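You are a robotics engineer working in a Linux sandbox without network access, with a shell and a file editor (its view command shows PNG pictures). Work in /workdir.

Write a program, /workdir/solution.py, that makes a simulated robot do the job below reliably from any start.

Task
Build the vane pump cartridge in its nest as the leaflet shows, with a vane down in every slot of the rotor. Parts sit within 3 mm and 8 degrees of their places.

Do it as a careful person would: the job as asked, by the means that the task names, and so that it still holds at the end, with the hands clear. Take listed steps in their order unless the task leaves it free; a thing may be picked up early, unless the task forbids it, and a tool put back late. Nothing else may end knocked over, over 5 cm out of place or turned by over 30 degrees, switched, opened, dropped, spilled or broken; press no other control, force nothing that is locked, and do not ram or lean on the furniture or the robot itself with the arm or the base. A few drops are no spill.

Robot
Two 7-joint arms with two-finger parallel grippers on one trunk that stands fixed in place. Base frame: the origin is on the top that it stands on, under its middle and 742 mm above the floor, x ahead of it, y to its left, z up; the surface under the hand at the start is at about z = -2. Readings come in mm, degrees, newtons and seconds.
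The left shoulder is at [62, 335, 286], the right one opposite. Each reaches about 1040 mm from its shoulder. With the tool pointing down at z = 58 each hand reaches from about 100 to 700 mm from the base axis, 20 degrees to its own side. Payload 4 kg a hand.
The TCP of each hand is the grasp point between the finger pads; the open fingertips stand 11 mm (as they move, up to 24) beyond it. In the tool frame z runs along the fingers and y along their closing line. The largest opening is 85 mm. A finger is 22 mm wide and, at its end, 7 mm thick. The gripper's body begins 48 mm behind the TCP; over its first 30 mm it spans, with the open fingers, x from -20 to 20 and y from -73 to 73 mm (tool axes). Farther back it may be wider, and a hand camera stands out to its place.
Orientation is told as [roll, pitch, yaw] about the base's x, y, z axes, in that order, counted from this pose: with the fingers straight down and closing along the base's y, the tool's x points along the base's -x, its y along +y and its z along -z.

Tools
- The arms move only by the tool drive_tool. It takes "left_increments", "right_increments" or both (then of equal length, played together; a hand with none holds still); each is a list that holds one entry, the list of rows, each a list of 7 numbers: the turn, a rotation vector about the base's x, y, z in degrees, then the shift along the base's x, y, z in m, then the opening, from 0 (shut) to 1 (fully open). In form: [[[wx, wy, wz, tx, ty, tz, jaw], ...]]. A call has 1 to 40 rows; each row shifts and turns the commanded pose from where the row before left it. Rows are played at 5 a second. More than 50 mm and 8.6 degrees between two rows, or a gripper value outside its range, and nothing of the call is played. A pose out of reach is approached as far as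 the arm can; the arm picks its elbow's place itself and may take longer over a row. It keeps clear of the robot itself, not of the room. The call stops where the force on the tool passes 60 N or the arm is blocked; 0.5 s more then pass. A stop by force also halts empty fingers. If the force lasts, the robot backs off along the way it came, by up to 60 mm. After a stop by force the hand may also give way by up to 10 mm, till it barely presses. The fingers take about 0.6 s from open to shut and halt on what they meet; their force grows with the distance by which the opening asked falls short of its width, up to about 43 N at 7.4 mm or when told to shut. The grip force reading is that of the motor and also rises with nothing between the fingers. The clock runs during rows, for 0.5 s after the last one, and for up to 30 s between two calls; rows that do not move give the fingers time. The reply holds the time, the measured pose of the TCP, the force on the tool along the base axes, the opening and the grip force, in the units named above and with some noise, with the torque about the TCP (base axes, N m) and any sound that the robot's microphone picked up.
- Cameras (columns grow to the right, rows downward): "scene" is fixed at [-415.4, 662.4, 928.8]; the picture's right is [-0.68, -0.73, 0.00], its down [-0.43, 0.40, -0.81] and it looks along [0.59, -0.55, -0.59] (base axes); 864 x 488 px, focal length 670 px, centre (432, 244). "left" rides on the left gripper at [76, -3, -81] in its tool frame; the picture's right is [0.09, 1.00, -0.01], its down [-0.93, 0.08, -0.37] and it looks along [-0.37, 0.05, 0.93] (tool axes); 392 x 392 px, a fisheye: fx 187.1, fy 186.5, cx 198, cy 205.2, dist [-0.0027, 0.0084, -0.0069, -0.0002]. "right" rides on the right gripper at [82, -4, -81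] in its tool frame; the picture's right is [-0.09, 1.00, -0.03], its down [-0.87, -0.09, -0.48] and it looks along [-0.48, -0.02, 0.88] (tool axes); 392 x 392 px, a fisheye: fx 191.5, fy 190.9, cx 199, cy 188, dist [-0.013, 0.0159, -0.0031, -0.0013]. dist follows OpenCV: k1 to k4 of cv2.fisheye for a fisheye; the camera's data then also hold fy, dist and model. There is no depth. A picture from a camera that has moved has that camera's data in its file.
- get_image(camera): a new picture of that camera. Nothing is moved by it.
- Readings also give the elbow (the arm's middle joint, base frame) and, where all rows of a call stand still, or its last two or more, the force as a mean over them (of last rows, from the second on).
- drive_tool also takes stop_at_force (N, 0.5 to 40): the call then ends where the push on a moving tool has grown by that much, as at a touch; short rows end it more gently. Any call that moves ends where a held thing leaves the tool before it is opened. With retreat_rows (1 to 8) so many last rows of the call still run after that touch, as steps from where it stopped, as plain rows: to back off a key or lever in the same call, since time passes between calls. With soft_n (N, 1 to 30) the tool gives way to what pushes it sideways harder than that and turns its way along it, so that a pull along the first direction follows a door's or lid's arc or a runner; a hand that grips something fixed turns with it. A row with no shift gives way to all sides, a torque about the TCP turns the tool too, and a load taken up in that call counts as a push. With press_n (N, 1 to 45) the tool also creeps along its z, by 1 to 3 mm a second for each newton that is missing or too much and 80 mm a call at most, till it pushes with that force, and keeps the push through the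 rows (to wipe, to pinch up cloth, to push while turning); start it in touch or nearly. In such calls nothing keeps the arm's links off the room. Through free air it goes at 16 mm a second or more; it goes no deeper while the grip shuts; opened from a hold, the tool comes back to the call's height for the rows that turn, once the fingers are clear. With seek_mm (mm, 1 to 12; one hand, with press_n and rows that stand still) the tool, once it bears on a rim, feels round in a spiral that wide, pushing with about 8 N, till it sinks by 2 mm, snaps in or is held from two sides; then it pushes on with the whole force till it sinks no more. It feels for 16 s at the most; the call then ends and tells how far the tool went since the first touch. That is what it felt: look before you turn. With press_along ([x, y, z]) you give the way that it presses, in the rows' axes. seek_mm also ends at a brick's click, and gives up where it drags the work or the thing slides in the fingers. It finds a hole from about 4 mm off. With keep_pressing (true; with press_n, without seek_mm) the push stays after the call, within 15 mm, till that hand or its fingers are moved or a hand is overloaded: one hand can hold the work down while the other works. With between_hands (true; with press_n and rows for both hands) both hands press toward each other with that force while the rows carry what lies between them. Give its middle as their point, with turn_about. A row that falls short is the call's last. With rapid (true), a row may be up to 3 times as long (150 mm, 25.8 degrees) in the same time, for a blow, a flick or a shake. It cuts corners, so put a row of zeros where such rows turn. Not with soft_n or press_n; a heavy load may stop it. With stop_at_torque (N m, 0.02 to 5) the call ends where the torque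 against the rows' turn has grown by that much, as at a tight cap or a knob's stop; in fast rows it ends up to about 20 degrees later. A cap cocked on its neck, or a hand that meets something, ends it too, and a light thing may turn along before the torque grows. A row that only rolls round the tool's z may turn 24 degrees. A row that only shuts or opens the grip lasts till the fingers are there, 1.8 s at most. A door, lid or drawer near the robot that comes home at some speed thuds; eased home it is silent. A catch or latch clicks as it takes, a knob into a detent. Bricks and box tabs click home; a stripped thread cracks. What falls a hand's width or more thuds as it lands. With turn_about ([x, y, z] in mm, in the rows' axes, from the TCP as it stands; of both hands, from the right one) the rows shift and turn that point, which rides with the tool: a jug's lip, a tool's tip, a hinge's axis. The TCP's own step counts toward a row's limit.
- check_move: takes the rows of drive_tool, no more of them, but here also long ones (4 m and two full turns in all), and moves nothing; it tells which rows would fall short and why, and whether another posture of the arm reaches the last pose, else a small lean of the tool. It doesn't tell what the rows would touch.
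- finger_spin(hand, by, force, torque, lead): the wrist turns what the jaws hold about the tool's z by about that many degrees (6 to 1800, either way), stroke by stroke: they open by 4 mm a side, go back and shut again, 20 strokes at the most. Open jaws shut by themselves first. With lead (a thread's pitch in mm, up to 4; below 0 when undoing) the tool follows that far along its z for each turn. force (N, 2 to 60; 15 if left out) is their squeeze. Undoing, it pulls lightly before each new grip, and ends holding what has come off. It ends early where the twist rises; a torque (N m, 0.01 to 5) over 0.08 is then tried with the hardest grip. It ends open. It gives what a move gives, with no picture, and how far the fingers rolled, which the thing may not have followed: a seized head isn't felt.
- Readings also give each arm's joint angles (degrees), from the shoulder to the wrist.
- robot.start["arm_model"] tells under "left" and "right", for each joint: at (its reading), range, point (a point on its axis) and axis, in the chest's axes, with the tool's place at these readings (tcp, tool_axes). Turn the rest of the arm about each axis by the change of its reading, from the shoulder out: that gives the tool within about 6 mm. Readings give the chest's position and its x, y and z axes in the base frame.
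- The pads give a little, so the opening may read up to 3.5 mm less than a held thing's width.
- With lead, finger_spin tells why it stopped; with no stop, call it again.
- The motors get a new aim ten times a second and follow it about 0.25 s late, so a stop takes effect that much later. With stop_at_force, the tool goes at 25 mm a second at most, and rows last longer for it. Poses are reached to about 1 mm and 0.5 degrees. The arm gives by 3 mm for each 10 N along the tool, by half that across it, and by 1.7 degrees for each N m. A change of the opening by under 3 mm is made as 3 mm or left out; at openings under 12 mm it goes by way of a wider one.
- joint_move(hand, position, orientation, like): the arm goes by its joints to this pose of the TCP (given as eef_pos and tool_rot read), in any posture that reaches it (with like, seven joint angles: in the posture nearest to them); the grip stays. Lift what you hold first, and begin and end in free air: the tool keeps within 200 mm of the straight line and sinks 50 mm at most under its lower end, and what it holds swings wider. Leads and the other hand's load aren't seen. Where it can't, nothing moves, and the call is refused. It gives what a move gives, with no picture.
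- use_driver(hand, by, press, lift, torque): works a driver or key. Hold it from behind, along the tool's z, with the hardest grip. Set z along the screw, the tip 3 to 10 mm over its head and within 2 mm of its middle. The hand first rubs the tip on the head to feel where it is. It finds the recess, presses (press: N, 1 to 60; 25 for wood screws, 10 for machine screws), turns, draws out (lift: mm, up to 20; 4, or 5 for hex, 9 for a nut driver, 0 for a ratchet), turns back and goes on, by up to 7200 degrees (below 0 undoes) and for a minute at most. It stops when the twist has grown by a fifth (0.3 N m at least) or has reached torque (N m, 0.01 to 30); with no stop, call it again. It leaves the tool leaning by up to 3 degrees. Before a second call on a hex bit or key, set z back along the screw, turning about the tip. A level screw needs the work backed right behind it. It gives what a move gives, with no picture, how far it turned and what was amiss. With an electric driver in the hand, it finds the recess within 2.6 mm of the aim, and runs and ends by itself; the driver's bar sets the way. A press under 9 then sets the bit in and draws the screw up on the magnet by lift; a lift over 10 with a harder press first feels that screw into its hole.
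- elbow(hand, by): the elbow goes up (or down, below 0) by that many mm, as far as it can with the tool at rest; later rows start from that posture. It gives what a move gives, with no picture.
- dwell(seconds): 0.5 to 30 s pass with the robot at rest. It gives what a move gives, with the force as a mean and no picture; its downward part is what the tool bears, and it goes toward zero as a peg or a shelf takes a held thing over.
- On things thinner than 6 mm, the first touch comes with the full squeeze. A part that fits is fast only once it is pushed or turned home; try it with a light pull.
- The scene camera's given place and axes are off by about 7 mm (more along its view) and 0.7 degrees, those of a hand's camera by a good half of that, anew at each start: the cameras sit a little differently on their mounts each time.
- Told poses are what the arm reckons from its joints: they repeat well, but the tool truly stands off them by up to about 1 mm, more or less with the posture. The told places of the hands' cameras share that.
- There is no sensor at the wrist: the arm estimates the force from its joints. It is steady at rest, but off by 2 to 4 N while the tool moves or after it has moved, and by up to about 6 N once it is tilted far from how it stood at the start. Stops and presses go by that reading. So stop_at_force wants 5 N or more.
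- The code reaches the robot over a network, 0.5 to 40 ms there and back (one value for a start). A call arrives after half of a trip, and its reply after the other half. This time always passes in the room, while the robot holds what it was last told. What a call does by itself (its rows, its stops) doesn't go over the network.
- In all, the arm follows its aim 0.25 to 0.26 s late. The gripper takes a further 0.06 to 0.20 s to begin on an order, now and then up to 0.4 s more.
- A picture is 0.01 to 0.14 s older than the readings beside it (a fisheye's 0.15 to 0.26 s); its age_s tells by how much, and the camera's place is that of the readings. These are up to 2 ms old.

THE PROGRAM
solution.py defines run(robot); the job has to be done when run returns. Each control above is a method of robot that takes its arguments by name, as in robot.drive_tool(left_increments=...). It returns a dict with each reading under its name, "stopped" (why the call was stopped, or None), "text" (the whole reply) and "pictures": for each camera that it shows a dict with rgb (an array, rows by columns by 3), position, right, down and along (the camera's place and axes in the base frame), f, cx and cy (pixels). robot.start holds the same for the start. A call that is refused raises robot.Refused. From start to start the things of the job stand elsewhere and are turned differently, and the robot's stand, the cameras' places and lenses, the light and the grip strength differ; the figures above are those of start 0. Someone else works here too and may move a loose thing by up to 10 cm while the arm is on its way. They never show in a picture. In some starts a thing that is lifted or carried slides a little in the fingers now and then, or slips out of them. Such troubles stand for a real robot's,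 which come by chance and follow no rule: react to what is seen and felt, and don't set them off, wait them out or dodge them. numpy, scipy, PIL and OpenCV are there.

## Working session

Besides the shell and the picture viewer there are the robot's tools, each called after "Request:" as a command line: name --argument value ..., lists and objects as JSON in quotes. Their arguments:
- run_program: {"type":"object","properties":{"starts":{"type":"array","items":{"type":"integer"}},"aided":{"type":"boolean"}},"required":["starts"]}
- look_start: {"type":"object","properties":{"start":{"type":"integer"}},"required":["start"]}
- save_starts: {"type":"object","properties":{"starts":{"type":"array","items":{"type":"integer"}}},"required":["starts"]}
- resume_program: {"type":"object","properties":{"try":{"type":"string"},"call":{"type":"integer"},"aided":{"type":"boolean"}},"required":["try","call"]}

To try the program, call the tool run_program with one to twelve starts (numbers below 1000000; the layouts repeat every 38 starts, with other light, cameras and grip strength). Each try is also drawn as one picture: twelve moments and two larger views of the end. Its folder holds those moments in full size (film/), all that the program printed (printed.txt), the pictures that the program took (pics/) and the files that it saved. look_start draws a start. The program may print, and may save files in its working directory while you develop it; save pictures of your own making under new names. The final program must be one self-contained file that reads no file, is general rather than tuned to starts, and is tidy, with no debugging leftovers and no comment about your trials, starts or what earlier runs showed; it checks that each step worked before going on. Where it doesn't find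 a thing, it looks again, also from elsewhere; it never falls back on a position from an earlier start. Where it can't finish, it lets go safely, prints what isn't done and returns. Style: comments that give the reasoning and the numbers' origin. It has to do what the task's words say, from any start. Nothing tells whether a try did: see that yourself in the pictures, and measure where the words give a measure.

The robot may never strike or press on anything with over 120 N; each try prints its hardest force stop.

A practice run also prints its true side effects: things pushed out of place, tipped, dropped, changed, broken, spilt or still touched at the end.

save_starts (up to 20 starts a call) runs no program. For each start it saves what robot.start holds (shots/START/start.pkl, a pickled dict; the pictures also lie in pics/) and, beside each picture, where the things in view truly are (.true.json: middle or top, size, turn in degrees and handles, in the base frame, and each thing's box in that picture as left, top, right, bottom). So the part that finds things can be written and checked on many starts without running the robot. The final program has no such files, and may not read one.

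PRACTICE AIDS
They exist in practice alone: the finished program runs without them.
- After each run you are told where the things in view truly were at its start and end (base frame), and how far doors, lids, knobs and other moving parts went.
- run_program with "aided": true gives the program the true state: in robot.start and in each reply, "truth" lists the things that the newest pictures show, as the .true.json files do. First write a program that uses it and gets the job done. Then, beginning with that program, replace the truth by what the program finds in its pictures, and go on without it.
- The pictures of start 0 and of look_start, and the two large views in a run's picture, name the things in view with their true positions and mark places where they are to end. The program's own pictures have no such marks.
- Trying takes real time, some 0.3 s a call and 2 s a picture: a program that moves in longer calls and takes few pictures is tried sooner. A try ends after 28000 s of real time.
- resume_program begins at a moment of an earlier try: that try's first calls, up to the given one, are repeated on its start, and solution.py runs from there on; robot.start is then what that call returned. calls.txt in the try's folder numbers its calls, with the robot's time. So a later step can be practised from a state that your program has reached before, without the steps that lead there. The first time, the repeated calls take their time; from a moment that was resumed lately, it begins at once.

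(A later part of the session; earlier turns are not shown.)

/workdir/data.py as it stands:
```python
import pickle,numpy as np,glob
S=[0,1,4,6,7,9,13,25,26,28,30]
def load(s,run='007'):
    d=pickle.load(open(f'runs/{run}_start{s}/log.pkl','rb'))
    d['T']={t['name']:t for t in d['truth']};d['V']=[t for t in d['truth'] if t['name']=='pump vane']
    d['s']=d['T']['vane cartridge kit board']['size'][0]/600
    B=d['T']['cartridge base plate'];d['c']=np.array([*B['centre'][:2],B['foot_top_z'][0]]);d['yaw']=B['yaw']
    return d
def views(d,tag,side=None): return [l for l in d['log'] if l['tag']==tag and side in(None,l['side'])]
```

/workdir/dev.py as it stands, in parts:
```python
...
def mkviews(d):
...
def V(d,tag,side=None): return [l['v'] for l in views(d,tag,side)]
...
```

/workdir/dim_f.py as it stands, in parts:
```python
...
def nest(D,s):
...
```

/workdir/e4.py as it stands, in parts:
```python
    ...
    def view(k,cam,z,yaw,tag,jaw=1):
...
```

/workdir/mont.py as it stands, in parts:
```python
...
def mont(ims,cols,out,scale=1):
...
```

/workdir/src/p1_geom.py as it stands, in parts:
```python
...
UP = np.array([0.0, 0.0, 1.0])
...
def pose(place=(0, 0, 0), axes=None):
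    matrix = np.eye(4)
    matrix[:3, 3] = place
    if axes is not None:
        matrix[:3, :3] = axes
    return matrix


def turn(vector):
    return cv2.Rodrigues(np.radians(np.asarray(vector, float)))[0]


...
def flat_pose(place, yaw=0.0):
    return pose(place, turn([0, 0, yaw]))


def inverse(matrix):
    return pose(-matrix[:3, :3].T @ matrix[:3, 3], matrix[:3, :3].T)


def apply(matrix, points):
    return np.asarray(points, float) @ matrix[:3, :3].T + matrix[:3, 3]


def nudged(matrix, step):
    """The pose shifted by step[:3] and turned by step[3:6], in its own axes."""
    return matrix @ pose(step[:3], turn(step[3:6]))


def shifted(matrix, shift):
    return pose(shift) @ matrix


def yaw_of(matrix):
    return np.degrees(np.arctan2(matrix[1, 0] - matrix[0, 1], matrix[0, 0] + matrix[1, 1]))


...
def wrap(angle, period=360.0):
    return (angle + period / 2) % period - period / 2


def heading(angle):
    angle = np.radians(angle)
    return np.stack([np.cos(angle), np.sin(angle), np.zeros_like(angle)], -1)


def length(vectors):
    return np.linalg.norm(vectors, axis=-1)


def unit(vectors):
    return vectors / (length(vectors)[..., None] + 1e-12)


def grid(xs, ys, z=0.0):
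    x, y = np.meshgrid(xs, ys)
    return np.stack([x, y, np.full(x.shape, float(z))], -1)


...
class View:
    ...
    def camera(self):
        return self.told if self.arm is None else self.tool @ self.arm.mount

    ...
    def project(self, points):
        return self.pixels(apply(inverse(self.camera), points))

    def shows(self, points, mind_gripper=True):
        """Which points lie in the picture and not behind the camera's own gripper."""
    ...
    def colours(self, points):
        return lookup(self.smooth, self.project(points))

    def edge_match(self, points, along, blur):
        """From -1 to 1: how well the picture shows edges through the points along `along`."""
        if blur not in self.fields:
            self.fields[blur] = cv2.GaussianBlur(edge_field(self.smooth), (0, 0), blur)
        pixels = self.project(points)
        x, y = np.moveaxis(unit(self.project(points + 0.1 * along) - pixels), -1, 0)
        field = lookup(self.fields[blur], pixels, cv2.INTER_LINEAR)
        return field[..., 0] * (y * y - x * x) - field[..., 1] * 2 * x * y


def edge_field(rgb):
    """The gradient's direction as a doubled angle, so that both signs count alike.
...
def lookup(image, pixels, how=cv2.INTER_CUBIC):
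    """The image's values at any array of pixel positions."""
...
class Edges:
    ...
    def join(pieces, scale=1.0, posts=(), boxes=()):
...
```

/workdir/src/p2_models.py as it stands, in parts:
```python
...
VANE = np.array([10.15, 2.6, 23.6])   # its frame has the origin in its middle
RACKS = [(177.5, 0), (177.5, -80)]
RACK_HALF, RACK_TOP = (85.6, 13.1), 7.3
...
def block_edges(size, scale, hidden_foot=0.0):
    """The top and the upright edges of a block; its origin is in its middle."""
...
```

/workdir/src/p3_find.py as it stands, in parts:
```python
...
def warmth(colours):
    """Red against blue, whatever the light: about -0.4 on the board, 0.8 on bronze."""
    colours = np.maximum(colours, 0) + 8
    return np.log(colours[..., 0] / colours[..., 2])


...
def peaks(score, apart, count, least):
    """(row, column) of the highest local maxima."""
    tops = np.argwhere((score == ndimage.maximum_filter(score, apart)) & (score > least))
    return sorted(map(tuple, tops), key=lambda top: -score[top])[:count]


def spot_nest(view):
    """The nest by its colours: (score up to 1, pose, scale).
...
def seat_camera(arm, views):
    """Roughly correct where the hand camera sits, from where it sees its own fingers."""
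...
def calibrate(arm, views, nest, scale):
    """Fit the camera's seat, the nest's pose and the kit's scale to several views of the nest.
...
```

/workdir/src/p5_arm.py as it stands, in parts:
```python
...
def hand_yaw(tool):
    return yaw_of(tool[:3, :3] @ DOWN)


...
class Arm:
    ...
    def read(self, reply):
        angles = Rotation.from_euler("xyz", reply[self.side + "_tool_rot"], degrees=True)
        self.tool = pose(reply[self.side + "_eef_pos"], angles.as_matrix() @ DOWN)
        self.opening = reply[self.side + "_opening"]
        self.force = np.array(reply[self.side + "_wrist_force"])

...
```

```bash
cd /workdir && cat runs/009_start0/notes.txt
```

```text
[14] nest [316.97  -0.26  10.12] -91.46 100.98 0.98 0.84
[18] slotted rotor [ 237.46  217.6     9.64    0.69   -1.72 -175.76] 1.0 {'name': 'slotted rotor', 'centre': [237.0, 218.0, 22.0], 'size': [40.0, 40.0, 24.0], 'yaw': -176.0, 'tilt': 0, 'foot_top_z': [10.0, 34.0]}
[21] open 40.0 39.99 [0.  0.5 0.8]
[23] held [ 0.31 -1.34  1.37  1.17 -0.13 -0.58] 0.94
[25] held2 [ 0.65 -2.29  2.43  1.31 -0.73 -0.47] 0.86
[26] z 58.55 err [-1.74 -0.11 -0.16] F [-0.3  0.2 -0.7] 40.0
[27] z 56.55 err [-1.15  0.21 -0.56] F [-0.1  0.3 -0.4] 40.0
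[28] z 54.55 err [-0.39 -0.08  0.64] F [-1.8  0.7  1.4] 40.0
[29] z 52.55 err [-0.79  0.11 -0.96] F [-1.8  1.3  0.8] 40.0
[30] z 50.55 err [-0.74  0.16 -0.36] F [-2.4  1.6  0.8] 40.0
[31] z 48.55 err [-0.44  0.17 -0.26] F [-2.5  1.7  1.4] 40.0
[32] z 46.55 err [-0.69  0.26 -0.56] F [-2.7  1.9  1.2] 40.0
[33] z 44.55 err [-0.64  0.16 -0.16] F [-2.2  2.5  0.9] 40.0
[34] z 42.55 err [-0.64  0.06 -0.96] F [-1.9  1.6  0.4] 40.0
[35] z 40.55 err [-0.65  0.46 -0.36] F [-2.1  2.   0.6] 40.0
[36] z 38.55 err [-0.59  0.07  0.14] F [-2.1  1.5  0.7] 40.0
[37] z 36.55 err [-0.54  0.27 -0.16] F [-2.6  1.9  1.1] 40.0
[38] z 34.55 err [-0.33 -0.03 -0.35] F [-1.6  1.9 -0.9] 40.0
[39] z 32.55 err [-0.33  0.17 -0.25] F [-1.9  1.4  0.3] 40.0
[40] z 30.55 err [-0.42 -0.13 -0.25] F [-1.2  1.2  0.4] 40.0
[41] z 28.55 err [-0.42 -0.13  0.25] F [-1.6  1.1  0.4] 40.0
[42] z 26.55 err [-0.32 -0.13 -0.55] F [-2.1  1.8  0.9] 40.0
[43] z 24.55 err [-0.62 -0.24 -0.05] F [-2.1  1.6  1.2] 40.0
[44] z 22.55 err [-0.43 -0.03 -0.55] F [-2.6  1.2  2.2] 40.0
[45] z 20.55 err [-0.33 -0.03 -0.25] F [-3.7  1.   1.8] 40.0
[46] z 18.55 err [-0.12 -0.13 -0.15] F [-3.2  0.5  1.9] 40.0
[47] z 16.55 err [-0.22 -0.23  0.15] F [-3.3  0.2  2. ] 40.0
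[48] z 14.55 err [-0.22 -0.22  2.14] F [-3.9 -0.9  7. ] 40.0
[57] cam ring [392.32  34.58   9.96  -0.38  -0.46 -80.63] 0.93 {'name': 'cam ring', 'centre': [392.0, 34.0, 22.0], 'size': [59.0, 59.0, 24.0], 'yaw': -80.0, 'tilt': 0, 'foot_top_z': [10.0, 34.0]}
[60] open 58.8 58.57 [-1.6  0.7  2.8]
[62] held [ 0.35  0.46  1.43  1.18 -3.32  0.05] 0.98
[64] held2 [-0.85  0.74  1.36  1.47 -1.46  0.22] 0.84
[65] z 52.49 err [ 0.49  0.82 -0.15] F [ 0.   0.4 -1.9] 58.8
[66] z 50.49 err [ 0.64  1.02 -0.56] F [ 0.1 -0.6 -1.6] 58.8
[67] z 48.49 err [ 0.2   0.56 -0.45] F [-0.8  0.3 -1.7] 58.8
[68] z 46.49 err [ 0.2   0.56 -0.35] F [-0.1  0.1 -1.9] 58.8
[69] z 44.49 err [ 0.3   0.52 -0.35] F [ 0.4 -0.4 -1.6] 58.8
[70] z 42.49 err [ 0.1   0.41 -0.15] F [ 0.2 -0.4 -1.8] 58.8
[71] z 40.49 err [-0.    0.51 -0.55] F [-0.1 -0.7 -1.3] 58.8
[72] z 38.49 err [ 0.1   0.61 -0.45] F [-0.9 -0.9 -0.8] 58.8
[73] z 36.49 err [ 0.2   0.41 -0.55] F [-0.1 -0.3 -1. ] 58.8
[74] z 34.49 err [-0.    0.51 -0.45] F [ 0.6 -0.5 -1.3] 58.8
[75] z 32.49 err [ 0.19  0.71 -0.45] F [-0.9 -0.6 -1.3] 58.8
[76] z 30.49 err [ 0.19  0.71 -0.35] F [-0.4 -0.1 -1.1] 58.8
[77] z 28.49 err [ 0.2   0.51 -0.65] F [ 0.   0.2 -1.4] 58.8
[78] z 26.49 err [ 0.3   0.52 -0.35] F [ 0.6  0.1 -1.5] 58.8
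[79] z 24.49 err [ 0.2   0.51 -0.25] F [ 0.1  0.4 -1.9] 58.8
[80] z 22.49 err [ 0.4   0.32 -0.25] F [-0.2  0.1 -2.5] 58.8
[81] z 20.49 err [-0.1   0.4  -0.25] F [ 0.9 -0.5 -2.2] 58.8
[82] z 18.49 err [-0.2   0.45 -0.45] F [ 1.  -0.2 -1.9] 58.8
[83] z 16.49 err [ 0.2   0.56 -0.25] F [-0.7  1.6 -1.9] 58.8
[84] z 14.49 err [0.19 0.66 1.65] F [-0.6 -0.1  3.4] 58.8
[93] top port plate [354.45 127.79   9.8   -0.33  -0.7  -95.49] 0.98 {'name': 'top port plate', 'centre': [354.0, 128.0, 22.0], 'size': [59.0, 59.0, 24.0], 'yaw': -96.0, 'tilt': 0, 'foot_top_z': [10.0, 34.0]}
[96] open 28.4 27.26 [-0.1 -1.3  2.1]
[98] held [-0.64 -0.33  1.96 -0.77 -2.4  -0.05] 0.91
[100] held2 [-1.44 -0.86  2.29 -1.96 -1.11 -0.67] 0.98
[101] z 58.55 err [-0.22  0.91 -0.91] F [-0.3 -0.2 -2.5] 28.4
[102] z 56.55 err [-0.13  1.21 -0.21] F [ 0.   0.2 -2.7] 28.4
[103] z 54.55 err [-0.02  0.92  0.39] F [-0.8  0.3 -2.2] 28.4
[104] z 52.55 err [-0.09  0.95 -0.11] F [-1.9  1.7 -1.7] 28.4
[105] z 50.55 err [-0.02  0.82 -0.11] F [-0.5  1.2 -1.8] 28.4
[106] z 48.55 err [-0.25  0.74  0.5 ] F [-1.8  1.9  0.4] 28.4
[107] z 46.55 err [ 0.11  0.68 -0.81] F [-1.8  2.2 -1. ] 28.4
[108] z 44.55 err [-0.02  0.55 -0.01] F [-0.3  1.7 -1.4] 28.4
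[109] z 42.55 err [ 0.12  0.55 -0.11] F [-1.7  3.  -1.4] 28.4
[110] z 40.55 err [0.09 0.42 0.39] F [-0.9  1.5 -1.3] 28.4
[111] z 38.55 err [0.06 0.35 2.29] F [-2.4  1.8  2.8] 28.4
cpu 4
```

```bash
cd /workdir && cat > rp.py <<'EOF'
"""replay helpers: run a solution file against a recorded try"""
import pickle,numpy as np,glob,sys
class Diverged(BaseException): pass
class Replay:
    class Refused(Exception): pass
    def __init__(s,folder,strict=False):
        d=pickle.load(open(folder+'/rec.pkl','rb'));s.start=d['start'];s.all=d['log'];s.log=[];s.strict=strict
    def __getattr__(s,name):
        def call(**kw):
            if len(s.log)>=len(s.all): raise Diverged('end')
            n,k,r=s.all[len(s.log)]
            if n!=name: raise Diverged(f'call {len(s.log)} {n} vs {name}')
            s.log.append((n,k,r))
            if 'refused' in r: raise s.Refused(r['refused'])
            return r
        return call
def pics(folder):
    d=pickle.load(open(folder+'/rec.pkl','rb'))
    return [(i+1,k['camera'],r['pictures'][k['camera']]) for i,(n,k,r) in enumerate(d['log']) if n=='get_image']
EOF
cat > t.py <<'EOF'
from dev import *
from rp import *
P=pics('runs/009_start0');print([p[0] for p in P])
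ims=[]
for i,c,p in P[5:]:
    im=np.ascontiguousarray(p['rgb'][60:340,60:340]).astype(np.uint8);cv2.putText(im,str(i),(3,14),0,.5,(255,255,0));ims.append(im)
mont(ims,7,'v/a.png',1)
EOF
python t.py
```

```text
[6, 8, 10, 12, 14, 16, 18, 20, 23, 25, 49, 53, 55, 57, 59, 62, 64, 85, 89, 91, 93, 95, 98, 100, 112, 116]
```

View /workdir/v/a.png

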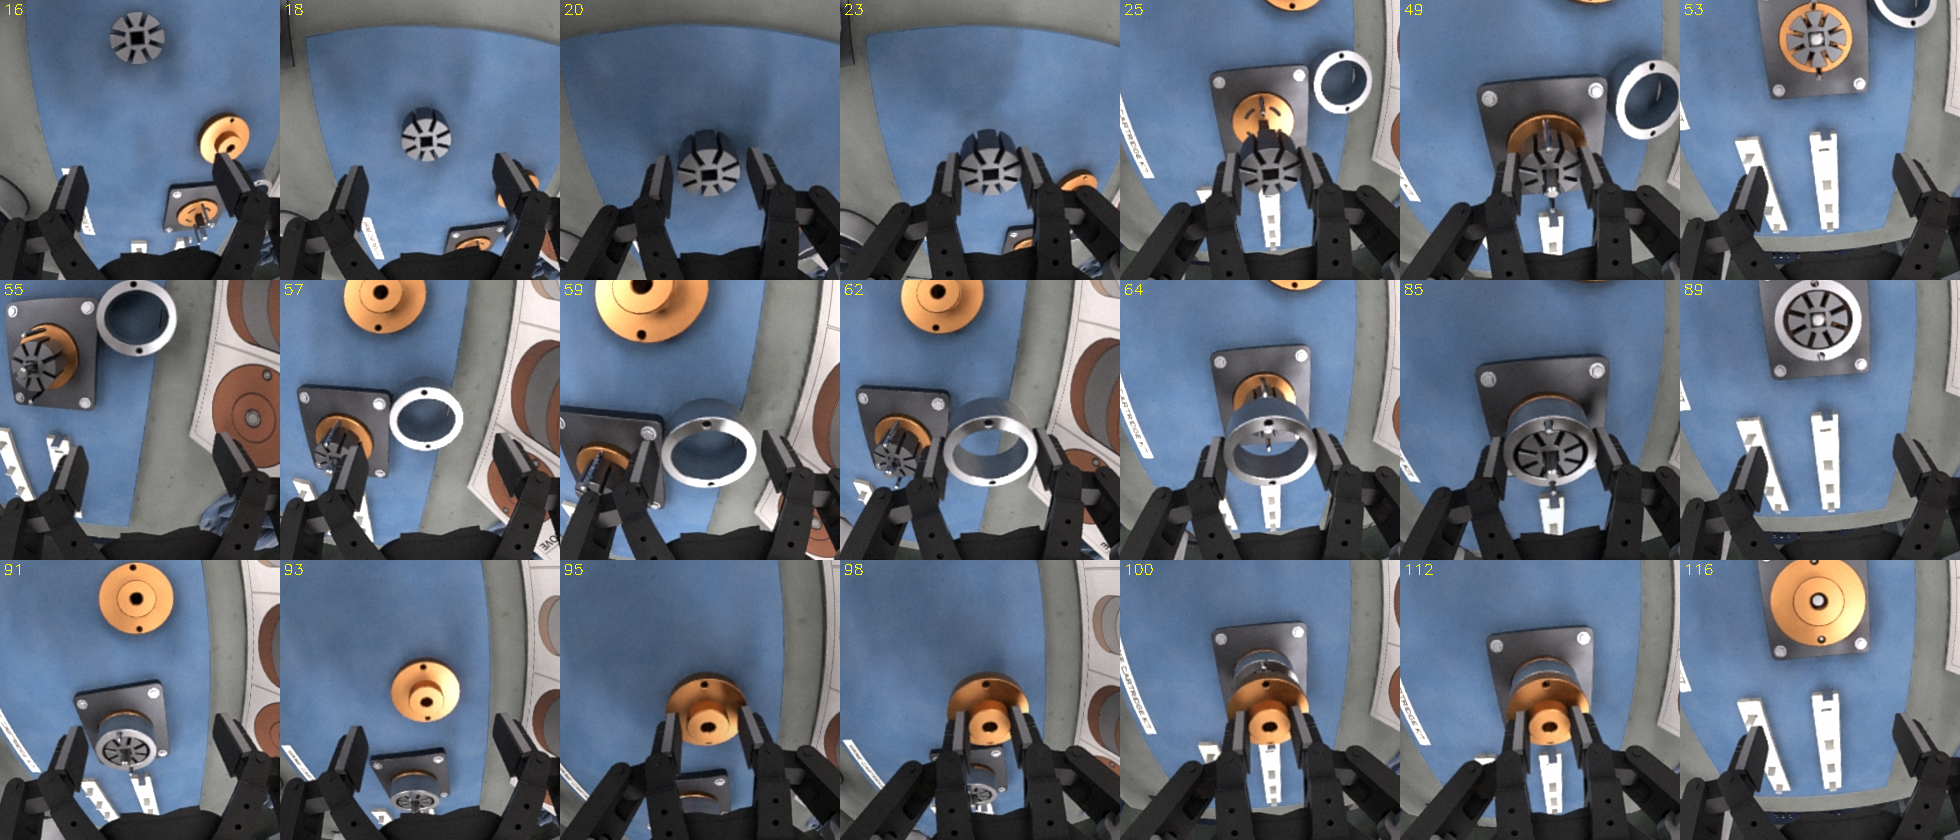

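```bash
cd /workdir && cat >> dev.py <<'EOF'
_cal=pickle.load(open('/workdir/cal1.pkl','rb'))
def calibrated(s):
    d=mkviews(load(s))
    for k,a in d['arms'].items():
        x=_cal[(s,k)];a.mount=pose(x[:3])@a.told_mount@pose(axes=turn(x[3:6]))
        n=nudged(flat_pose(d['c'],d['yaw']),x[6:12]);a.nest=flat_pose(n[:3,3],yaw_of(n))
    return d
def crop(view,point,half=24,zoom=3):
    c=view.project(np.asarray(point,float));n=2*half*zoom
    M=np.array([[zoom,0,-(c[0]-half)*zoom],[0,zoom,-(c[1]-half)*zoom]],float)
    return np.clip(cv2.warpAffine(view.rgb,M,(n,n),flags=cv2.INTER_CUBIC),0,255).astype(np.uint8)
def label(im,t):
    im=np.ascontiguousarray(im);cv2.putText(im,str(t),(2,11),0,.38,(255,0,0));return im
np.set_printoptions(suppress=True,linewidth=200,precision=2)
EOF
cat > t.py <<'EOF'
from dev import *
ims=[]
for s in S:
    d=calibrated(s);vs=V(d,'vanes');print(s,len(vs),len(d['V']))
    if len(vs)<6: continue
    for t in (d['V'][1],d['V'][5]):
        c=np.array(t['centre'])
        for v in sorted(vs,key=lambda v:length(v.camera[:3,3]-c))[:6]:
            ims.append(label(crop(v,c),'%d %s'%(s,np.round(apply(inverse(flat_pose(c,t['yaw'])),v.camera[:3,3])[:2]).astype(int))))
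mont(ims,12,'v/a.png')
EOF
python t.py
```

```text
0 8 8
1 8 8
4 8 8
6 8 8
7 8 8Traceback (most recent call last):
  File "/workdir/t.py", line 4, in <module>
    d=calibrated(s);vs=V(d,'vanes');print(s,len(vs),len(d['V']))
  File "/workdir/dev.py", line 33, in calibrated
    x=_cal[(s,k)];a.mount=pose(x[:3])@a.told_mount@pose(axes=turn(x[3:6]))
      ~~~~^^^^^^^
KeyError: (9, 'right')
```

View /workdir/v/a.png

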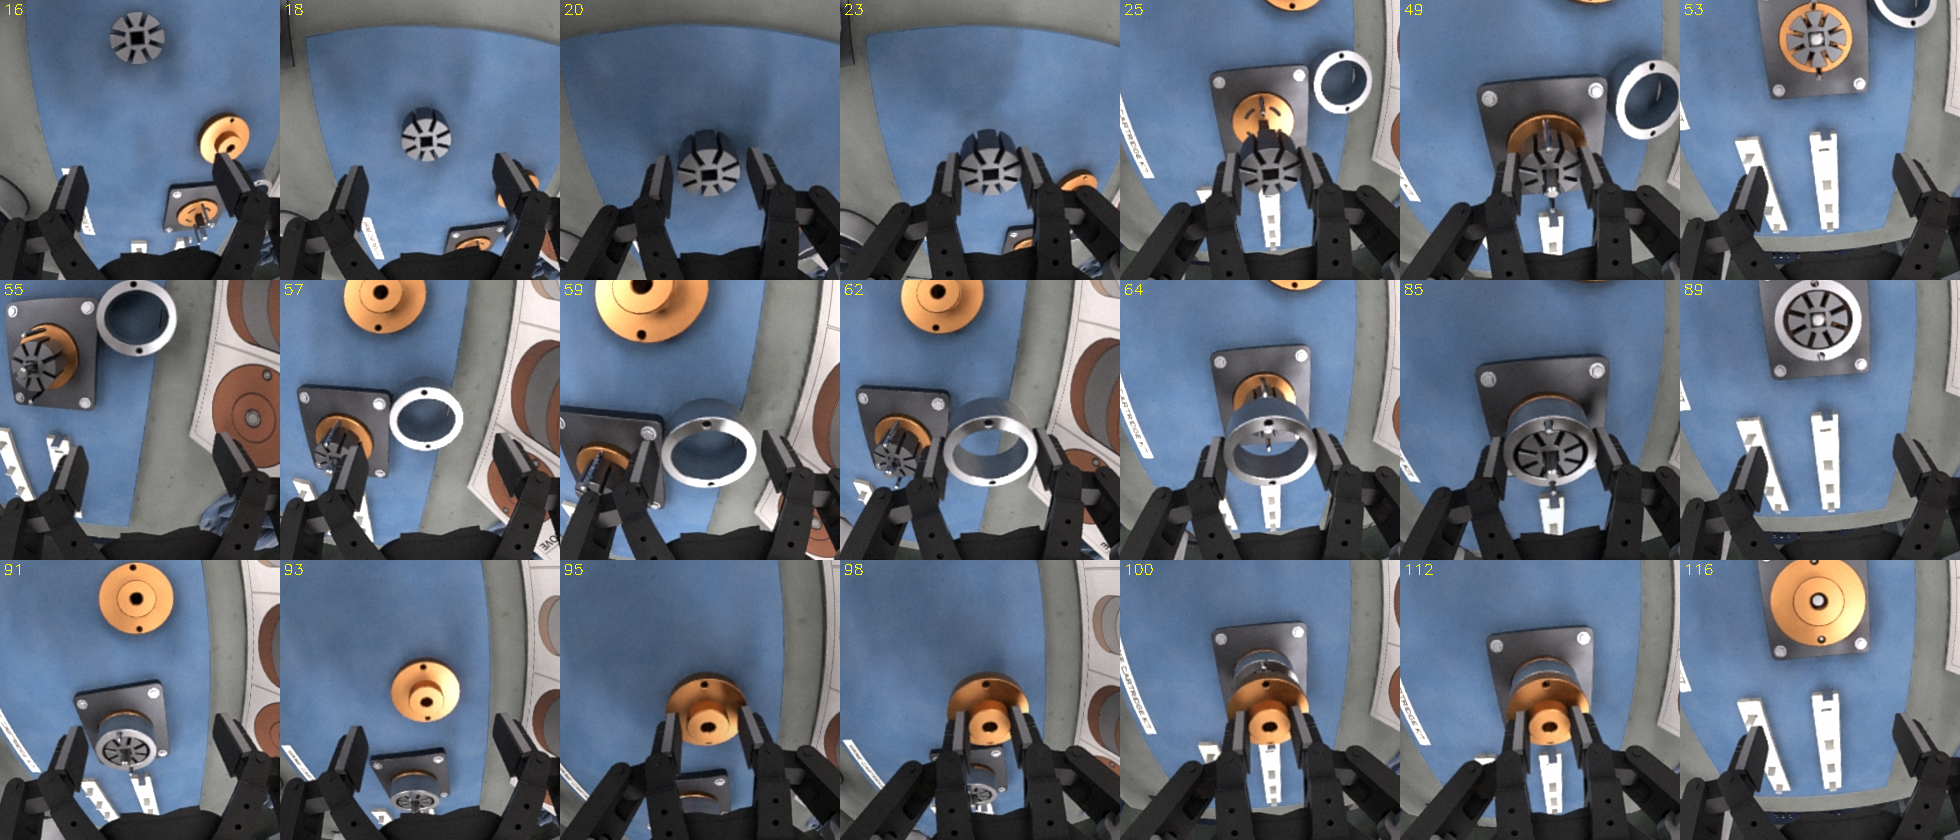

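```bash
cd /workdir && python - <<'EOF'
import re
s=open('dev.py').read()
s=s.replace("_cal=pickle.load(open('/workdir/cal1.pkl','rb'))","")
s=s.replace("""        x=_cal[(s,k)];a.mount=pose(x[:3])@a.told_mount@pose(axes=turn(x[3:6]))
        n=nudged(flat_pose(d['c'],d['yaw']),x[6:12]);a.nest=flat_pose(n[:3,3],yaw_of(n))
""","""        a.mount,a.nest,a.scale=pickle.load(open('/workdir/cal2.pkl','rb'))[(s,k)]
""")
open('dev.py','w').write(s)
EOF
cat > t.py <<'EOF'
from dev import *
C={}
for s in S:
    d=mkviews(load(s))
    for k,a in d['arms'].items():
        n=V(d,'nest',k);f=V(d,'fing',k)
        vs=[v for v in n if abs(wrap(hand_yaw(v.tool)-hand_yaw(n[0].tool)))<5]+f[1:]
        seat_camera(a,vs);sc,nest,scale=spot_nest(vs[0]);nest,scale,share=calibrate(a,vs,nest,scale)
        print(s,k,len(vs),nest[:3,3]-d['c'],round(scale-d['s'],4),round(share,2));C[(s,k)]=(a.mount,nest,scale)
pickle.dump(C,open('cal2.pkl','wb'))
ims=[]
for s in S:
    d=calibrated(s);vs=V(d,'vanes');print(s,len(vs),len(d['V']))
    if len(vs)<6: continue
    for t in (d['V'][1],d['V'][5]):
        c=np.array(t['centre'])
        for v in sorted(vs,key=lambda v:length(v.camera[:3,3]-c))[:6]:
            ims.append(label(crop(v,c),'%d %s'%(s,np.round(apply(inverse(flat_pose(c,t['yaw'])),v.camera[:3,3])[:2]).astype(int))))
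mont(ims,12,'v/a.png')
EOF
python t.py
```

```text
0 left 8 [0.88 0.86 0.18] 0.0007 1.0
0 right 8 [-0.38  0.33 -0.46] 0.0009 1.0
1 left 8 [0.73 0.04 1.27] -0.0022 0.97
1 right 8 [-0.5   0.57  0.37] 0.0013 0.99
4 left 8 [-0.62  0.45 -0.05] -0.0022 0.99
4 right 8 [ 0.18 -1.06  1.18] -0.0021 1.0
6 right 8 [-1.15 -1.01 -0.45] -0.001 0.97
7 left 8 [-0.37  0.68 -0.51] -0.0023 1.0
7 right 3 [ 0.    0.29 -0.09] -0.0002 0.99
9 left 8 [0.69 0.05 0.54] 0.0031 1.0
9 right 8 [ 0.33  0.31 -0.12] -0.0001 0.99
13 left 6 [1.13 0.55 0.06] 0.0009 0.99
13 right 6 [ 0.78 -0.5   0.28] 0.0017 1.0
25 left 8 [ 0.    1.17 -0.38] 0.0001 1.0
25 right 8 [ 0.53  0.31 -0.38] 0.0033 1.0
26 left 8 [-0.02 -0.22 -0.77] 0.0022 0.98
26 right 8 [ 0.04 -0.32 -0.15] -0.0005 0.97
28 left 8 [-0.29  0.22  0.87] -0.0005 1.0
28 right 8 [ 0.09 -0.02  0.04] 0.0018 0.99
30 left 8 [ 0.86 -0.47  0.73] -0.0008 0.99
30 right 8 [0.43 0.09 0.37] -0.0017 1.0
0 8 8
1 8 8
4 8 8
6 8 8
7 8 8
9 8 8
13 8 8
25 8 8
26 8 8
28 8 8
30 8 8
```

View /workdir/v/a.png

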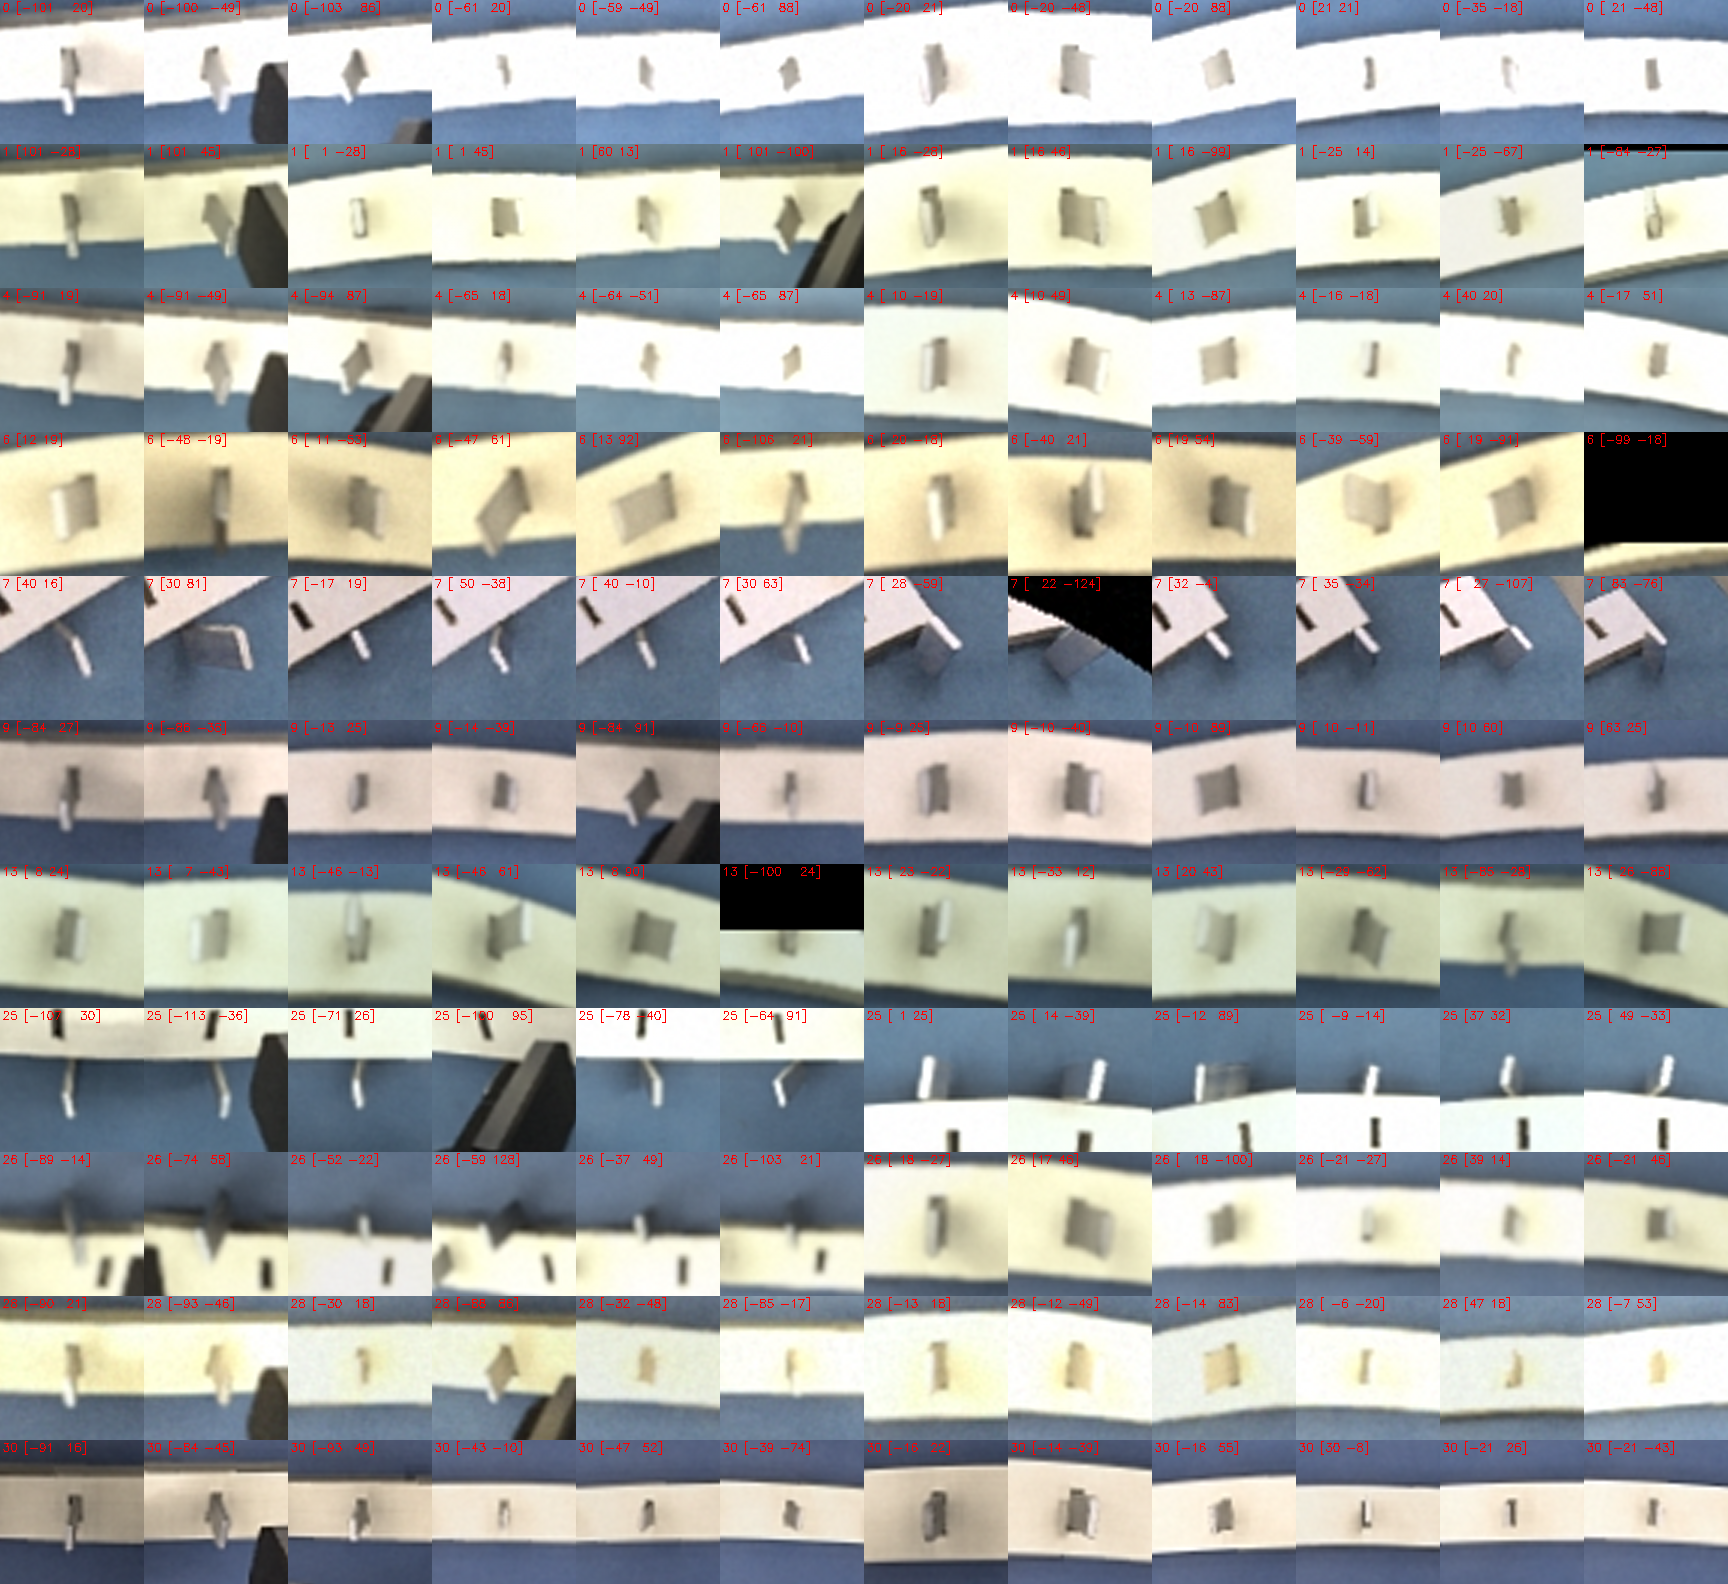

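```bash
cd /workdir && python - <<'EOF'
s=open('src/p1_geom.py').read()
s=s.replace('''    def edge_match(self, points, along, blur):
        """From -1 to 1: how well the picture shows edges through the points along `along`."""
        if blur not in self.fields:
            self.fields[blur] = cv2.GaussianBlur(edge_field(self.smooth), (0, 0), blur)
        pixels = self.project(points)
        x, y = np.moveaxis(unit(self.project(points + 0.1 * along) - pixels), -1, 0)
        field = lookup(self.fields[blur], pixels, cv2.INTER_LINEAR)
        return field[..., 0] * (y * y - x * x) - field[..., 1] * 2 * x * y
''','''    def edge_match(self, points, along, blur):
        """From -1 to 1: how well the picture shows edges through the points along `along`."""
        if blur not in self.fields:
            self.fields[blur] = cv2.GaussianBlur(edge_field(self.smooth), (0, 0), blur)
        pixels = self.project(points)
        x, y = np.moveaxis(unit(self.project(points + 0.1 * along) - pixels), -1, 0)
        field = lookup(self.fields[blur], pixels, cv2.INTER_LINEAR)
        return field[..., 0] * (y * y - x * x) - field[..., 1] * 2 * x * y
''')
s=s.replace('''def length(vectors):
    return np.linalg.norm(vectors, axis=-1)''','''def length(vectors):
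    return np.sqrt(np.einsum("...i,...i", vectors, vectors))''')
s+='''

def scan(views, edges, frame, xs, ys, yaws, blur, steepest=50.0):
    """Match an upright model at each place of a grid in `frame` and at each yaw.

    Edges at the model's own heights add up over the views; others smear out. A view
    counts where it looks down at most `steepest` degrees off the vertical.
    Returns the best score and the best yaw for each place.
    """
    upright = edges.along[:, 2] ** 2 > 0.5
    layers = sorted(set(zip(edges.points[:, 2].round(3), upright)))
    diagonals = heading(np.array([0.0, 45.0])) @ frame[:3, :3].T
    maps = []
    for z, stands in layers:
        points = apply(frame, grid(xs, ys, z))
        ways = UP[None] if stands else diagonals
        total, count = np.zeros((len(ways), len(ys), len(xs))), np.full((len(ys), len(xs)), 0.5)
        for view in views:
            ray = view.camera[:3, 3] - points
            near = length(ray[..., :2]) < ray[..., 2] * np.tan(np.radians(steepest))
            near[near] = view.shows(points[near])
            total[:, near] += view.edge_match(points[near], ways[:, None], blur)
            count += near
        maps.append((total / count).astype(np.float32))
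    pitch = xs[1] - xs[0]
    half = int(length(edges.points[:, :2]).max() / pitch) + 2
    cells = np.arange(-half, half + 1)
    scores = np.zeros((len(yaws), len(ys), len(xs)))
    for score, yaw in zip(scores, yaws):
        points, along = edges.points @ turn(yaw * UP).T, edges.along @ turn(yaw * UP).T
        columns, rows = (np.maximum(1 - np.abs(points[:, [k]] / pitch - cells), 0) for k in (0, 1))
        doubled = [along[:, 0] ** 2 - along[:, 1] ** 2, 2 * along[:, 0] * along[:, 1]]
        for (z, stands), layer in zip(layers, maps):
            own = (points[:, 2].round(3) == z) & (upright == stands)
            for image, weight in zip(layer, [1.0] if stands else doubled):
                score += cv2.filter2D(image, -1, (rows.T * (own * weight)) @ columns,
                                      borderType=cv2.BORDER_CONSTANT)
    return scores.max(0) / len(edges.points), np.asarray(yaws)[scores.argmax(0)]
'''
open('src/p1_geom.py','w').write(s)
EOF
cat > t.py <<'EOF'
from dev import *
import time
ims=[]
for s in S:
    d=calibrated(s);vs=V(d,'vanes');a=vs[0].arm;sc=a.scale;t0=time.time()
    xs=np.arange(60,310,1.)*1;ys=np.arange(-140,60,1.)
    F=shifted(a.nest,UP*11.8*sc)
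    score,yaw=scan(vs,block_edges(VANE,sc,8),F,xs,ys,np.arange(0,180,15.),0.6)
    T=[apply(inverse(F),t['centre']) for t in d['V']]
    out=[]
    for r,c in peaks(score,13,11,0):
        dd=length(np.array(T)[:,:2]-(xs[c],ys[r]));k=dd.argmin()
        out.append('%.2f%s'%(score[r,c],'(%.0f,%d)'%(dd[k],wrap(yaw[r,c]+yaw_of(F)-d['V'][k]['yaw'],180)) if dd[k]<5 else 'X%d'%dd[k]))
    print(s,' '.join(out),'%.1fs'%(time.time()-t0))
    ims.append(label(np.dstack([np.clip(score[::-1]*600,0,255).astype(np.uint8)]*3),s))
mont(ims,4,'v/a.png',1.5)
EOF
python t.py
```

```text
0 0.39(0,0) 0.26(1,-15) 0.25(1,10) 0.23(2,-3) 0.23X17 0.23X16 0.22X34 0.22X18 0.21X15 0.21X25 0.21X24 2.9s
1 0.32(0,9) 0.26(1,0) 0.24(1,0) 0.24X29 0.23(1,0) 0.23X16 0.23X20 0.23X17 0.23X23 0.23X15 0.23X26 2.2s
4 0.27(1,2) 0.25(1,0) 0.24X13 0.24X13 0.24X21 0.24X19 0.24X22 0.23X14 0.23X22 0.23(3,0) 0.23X14 2.3s
6 0.29(0,0) 0.28X26 0.28(1,0) 0.27X25 0.27(1,0) 0.25(1,3) 0.23X17 0.22(2,13) 0.21(2,0) 0.20(1,0) 0.20X16 2.0s
7 0.34(0,-2) 0.28(0,7) 0.25X13 0.23X40 0.22(1,-4) 0.20X37 0.20X15 0.20X33 0.19(1,8) 0.19X23 0.18X11 2.4s
9 0.30(1,0) 0.30(1,14) 0.28(1,0) 0.28(0,-1) 0.27(0,0) 0.27(0,1) 0.26(0,2) 0.24(0,0) 0.20X8 0.20X13 0.19X17 2.3s
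13 0.31(1,0) 0.28(1,-1) 0.24(2,0) 0.23(1,0) 0.23(1,2) 0.22(0,-3) 0.22(1,-3) 0.21X30 0.20X22 0.20X17 0.20(1,2) 1.9s
25 0.35(0,8) 0.34(0,-2) 0.33(1,-10) 0.32(0,10) 0.25(2,-2) 0.24X34 0.24X36 0.24X23 0.23X15 0.23X37 0.20X32 2.2s
26 0.30(1,0) 0.26(2,-29) 0.25X19 0.25X15 0.25X14 0.25X15 0.25(1,0) 0.25X15 0.25X16 0.25X20 0.24X16 2.4s
28 0.24X13 0.24X19 0.23(1,-14) 0.23X15 0.22X16 0.22X14 0.22X16 0.22X23 0.21(1,0) 0.19X13 0.19(0,-14) 2.2s
30 0.34(1,-10) 0.32X12 0.30(1,0) 0.28X11 0.26(2,0) 0.26X22 0.26X15 0.25X12 0.25X12 0.25X18 0.23(1,-14) 2.2s
```

```bash
cd /workdir && cat > t.py <<'EOF'
from dev import *
import time
def rack_lines(sc):
    P=[]
    for x,y in RACKS:
        for z in (0,RACK_TOP):
            c=[np.array([x+a*RACK_HALF[0],y+b*RACK_HALF[1],z]) for a,b in((1,1),(-1,1),(-1,-1),(1,-1),(1,1))]
            P.append(np.concatenate([np.linspace(p,q,20) for p,q in zip(c,c[1:])])*sc)
    return P
ims=[]
for s in S:
    d=calibrated(s);vs=V(d,'vanes');a=vs[0].arm;sc=a.scale;t0=time.time()
    for v in vs:
        m=np.ones(v.rgb.shape[:2],np.uint8)
        for P in rack_lines(sc): cv2.polylines(m,[np.round(v.project(apply(a.nest,P))).astype(np.int32)],False,0,4)
        v.fields[0.6]=cv2.GaussianBlur(edge_field(v.smooth)*m[...,None],(0,0),.6)
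    xs=np.arange(60,310,1.)*1;ys=np.arange(-140,60,1.)
    F=shifted(a.nest,UP*11.8*sc)
    score,yaw=scan(vs,block_edges(VANE,sc,8),F,xs,ys,np.arange(0,180,15.),0.6)
    G=apply(a.nest,grid(xs,ys,23.6*sc));W=[]
    for v in vs:
        ray=v.camera[:3,3]-G;ok=v.shows(G)&(length(ray[...,:2])<ray[...,2]*1.3)
        w=warmth(v.colours(G));w=w-np.median(w[ok]);W.append(np.where(ok,w,9))
    W=np.sort(W,0);hull=np.where(W[1]<9,W[0],0)
    T=[apply(inverse(F),t['centre']) for t in d['V']]
    out=[]
    for r,c in peaks(score,13,11,0):
        dd=length(np.array(T)[:,:2]-(xs[c],ys[r]));k=dd.argmin()
        out.append('%.2f%s'%(score[r,c],'(%.0f,%d)'%(dd[k],wrap(yaw[r,c]+yaw_of(F)-d['V'][k]['yaw'],180)) if dd[k]<5 else 'X%d'%dd[k]))
    print(s,' '.join(out),'%.1fs'%(time.time()-t0))
    ims.append(label(np.dstack([np.clip(score[::-1]*600,0,255).astype(np.uint8)]*3),s))
    ims.append(label(np.dstack([np.clip(hull[::-1]*300,0,255).astype(np.uint8)]*3),s))
mont(ims,6,'v/a.png',1.25)
EOF
python t.py
```

```text
0 0.39(0,0) 0.20(2,-3) 0.17(1,-30) 0.15X8 0.15(1,15) 0.15(2,-27) 0.14X9 0.14(1,10) 0.14X9 0.13X8 0.12(2,-15) 2.9s
1 0.32(0,9) 0.22(1,0) 0.19(1,0) 0.18(1,-14) 0.17(2,0) 0.17(1,-15) 0.16(1,11) 0.14(0,13) 0.13X68 0.13X11 0.12X12 2.5s
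4 0.27(1,2) 0.19(1,0) 0.18(3,0) 0.18(0,0) 0.16(0,-3) 0.16X10 0.15X10 0.15(2,30) 0.15X11 0.14(0,0) 0.14(1,-15) 2.6s
6 0.22(1,3) 0.21(1,0) 0.20(1,0) 0.19(0,0) 0.18(2,0) 0.18(0,0) 0.17(2,-1) 0.16(1,0) 0.14X27 0.14X30 0.13X11 2.3s
7 0.33(0,-2) 0.26(0,-7) 0.18(1,10) 0.16X72 0.16(1,-13) 0.15X63 0.14X80 0.14(1,8) 0.13X20 0.13X14 0.12(0,0) 2.7s
9 0.24(1,0) 0.22(0,-1) 0.21(0,0) 0.21(1,0) 0.20(0,0) 0.20(1,14) 0.19(0,16) 0.19(1,-12) 0.15X11 0.14X10 0.13X9 2.7s
13 0.28(1,-1) 0.19(1,0) 0.19(1,0) 0.18(1,2) 0.18(1,-3) 0.17(1,2) 0.17(2,0) 0.14(0,-3) 0.10X10 0.10X12 0.09X30 2.3s
25 0.35(0,8) 0.33(0,-2) 0.30(1,-10) 0.24(0,-4) 0.18(2,-2) 0.13(1,-11) 0.13(2,0) 0.12(1,0) 0.12X10 0.12X17 0.11X9 2.5s
26 0.24(1,0) 0.24(1,0) 0.20(2,0) 0.19(2,0) 0.18(1,-29) 0.17X10 0.16(2,45) 0.14X9 0.12X66 0.11X71 0.11(2,3) 2.6s
28 0.16(1,-14) 0.15(1,0) 0.14(1,-14) 0.13(2,28) 0.12(1,30) 0.12(3,0) 0.11X11 0.11X11 0.09X10 0.09(1,3) 0.09X11 2.5s
30 0.20(2,0) 0.19(1,-25) 0.19(1,0) 0.17(1,15) 0.16(1,-29) 0.15(1,-25) 0.14(1,0) 0.14(2,0) 0.11X9 0.09X39 0.09X28 2.6s
```

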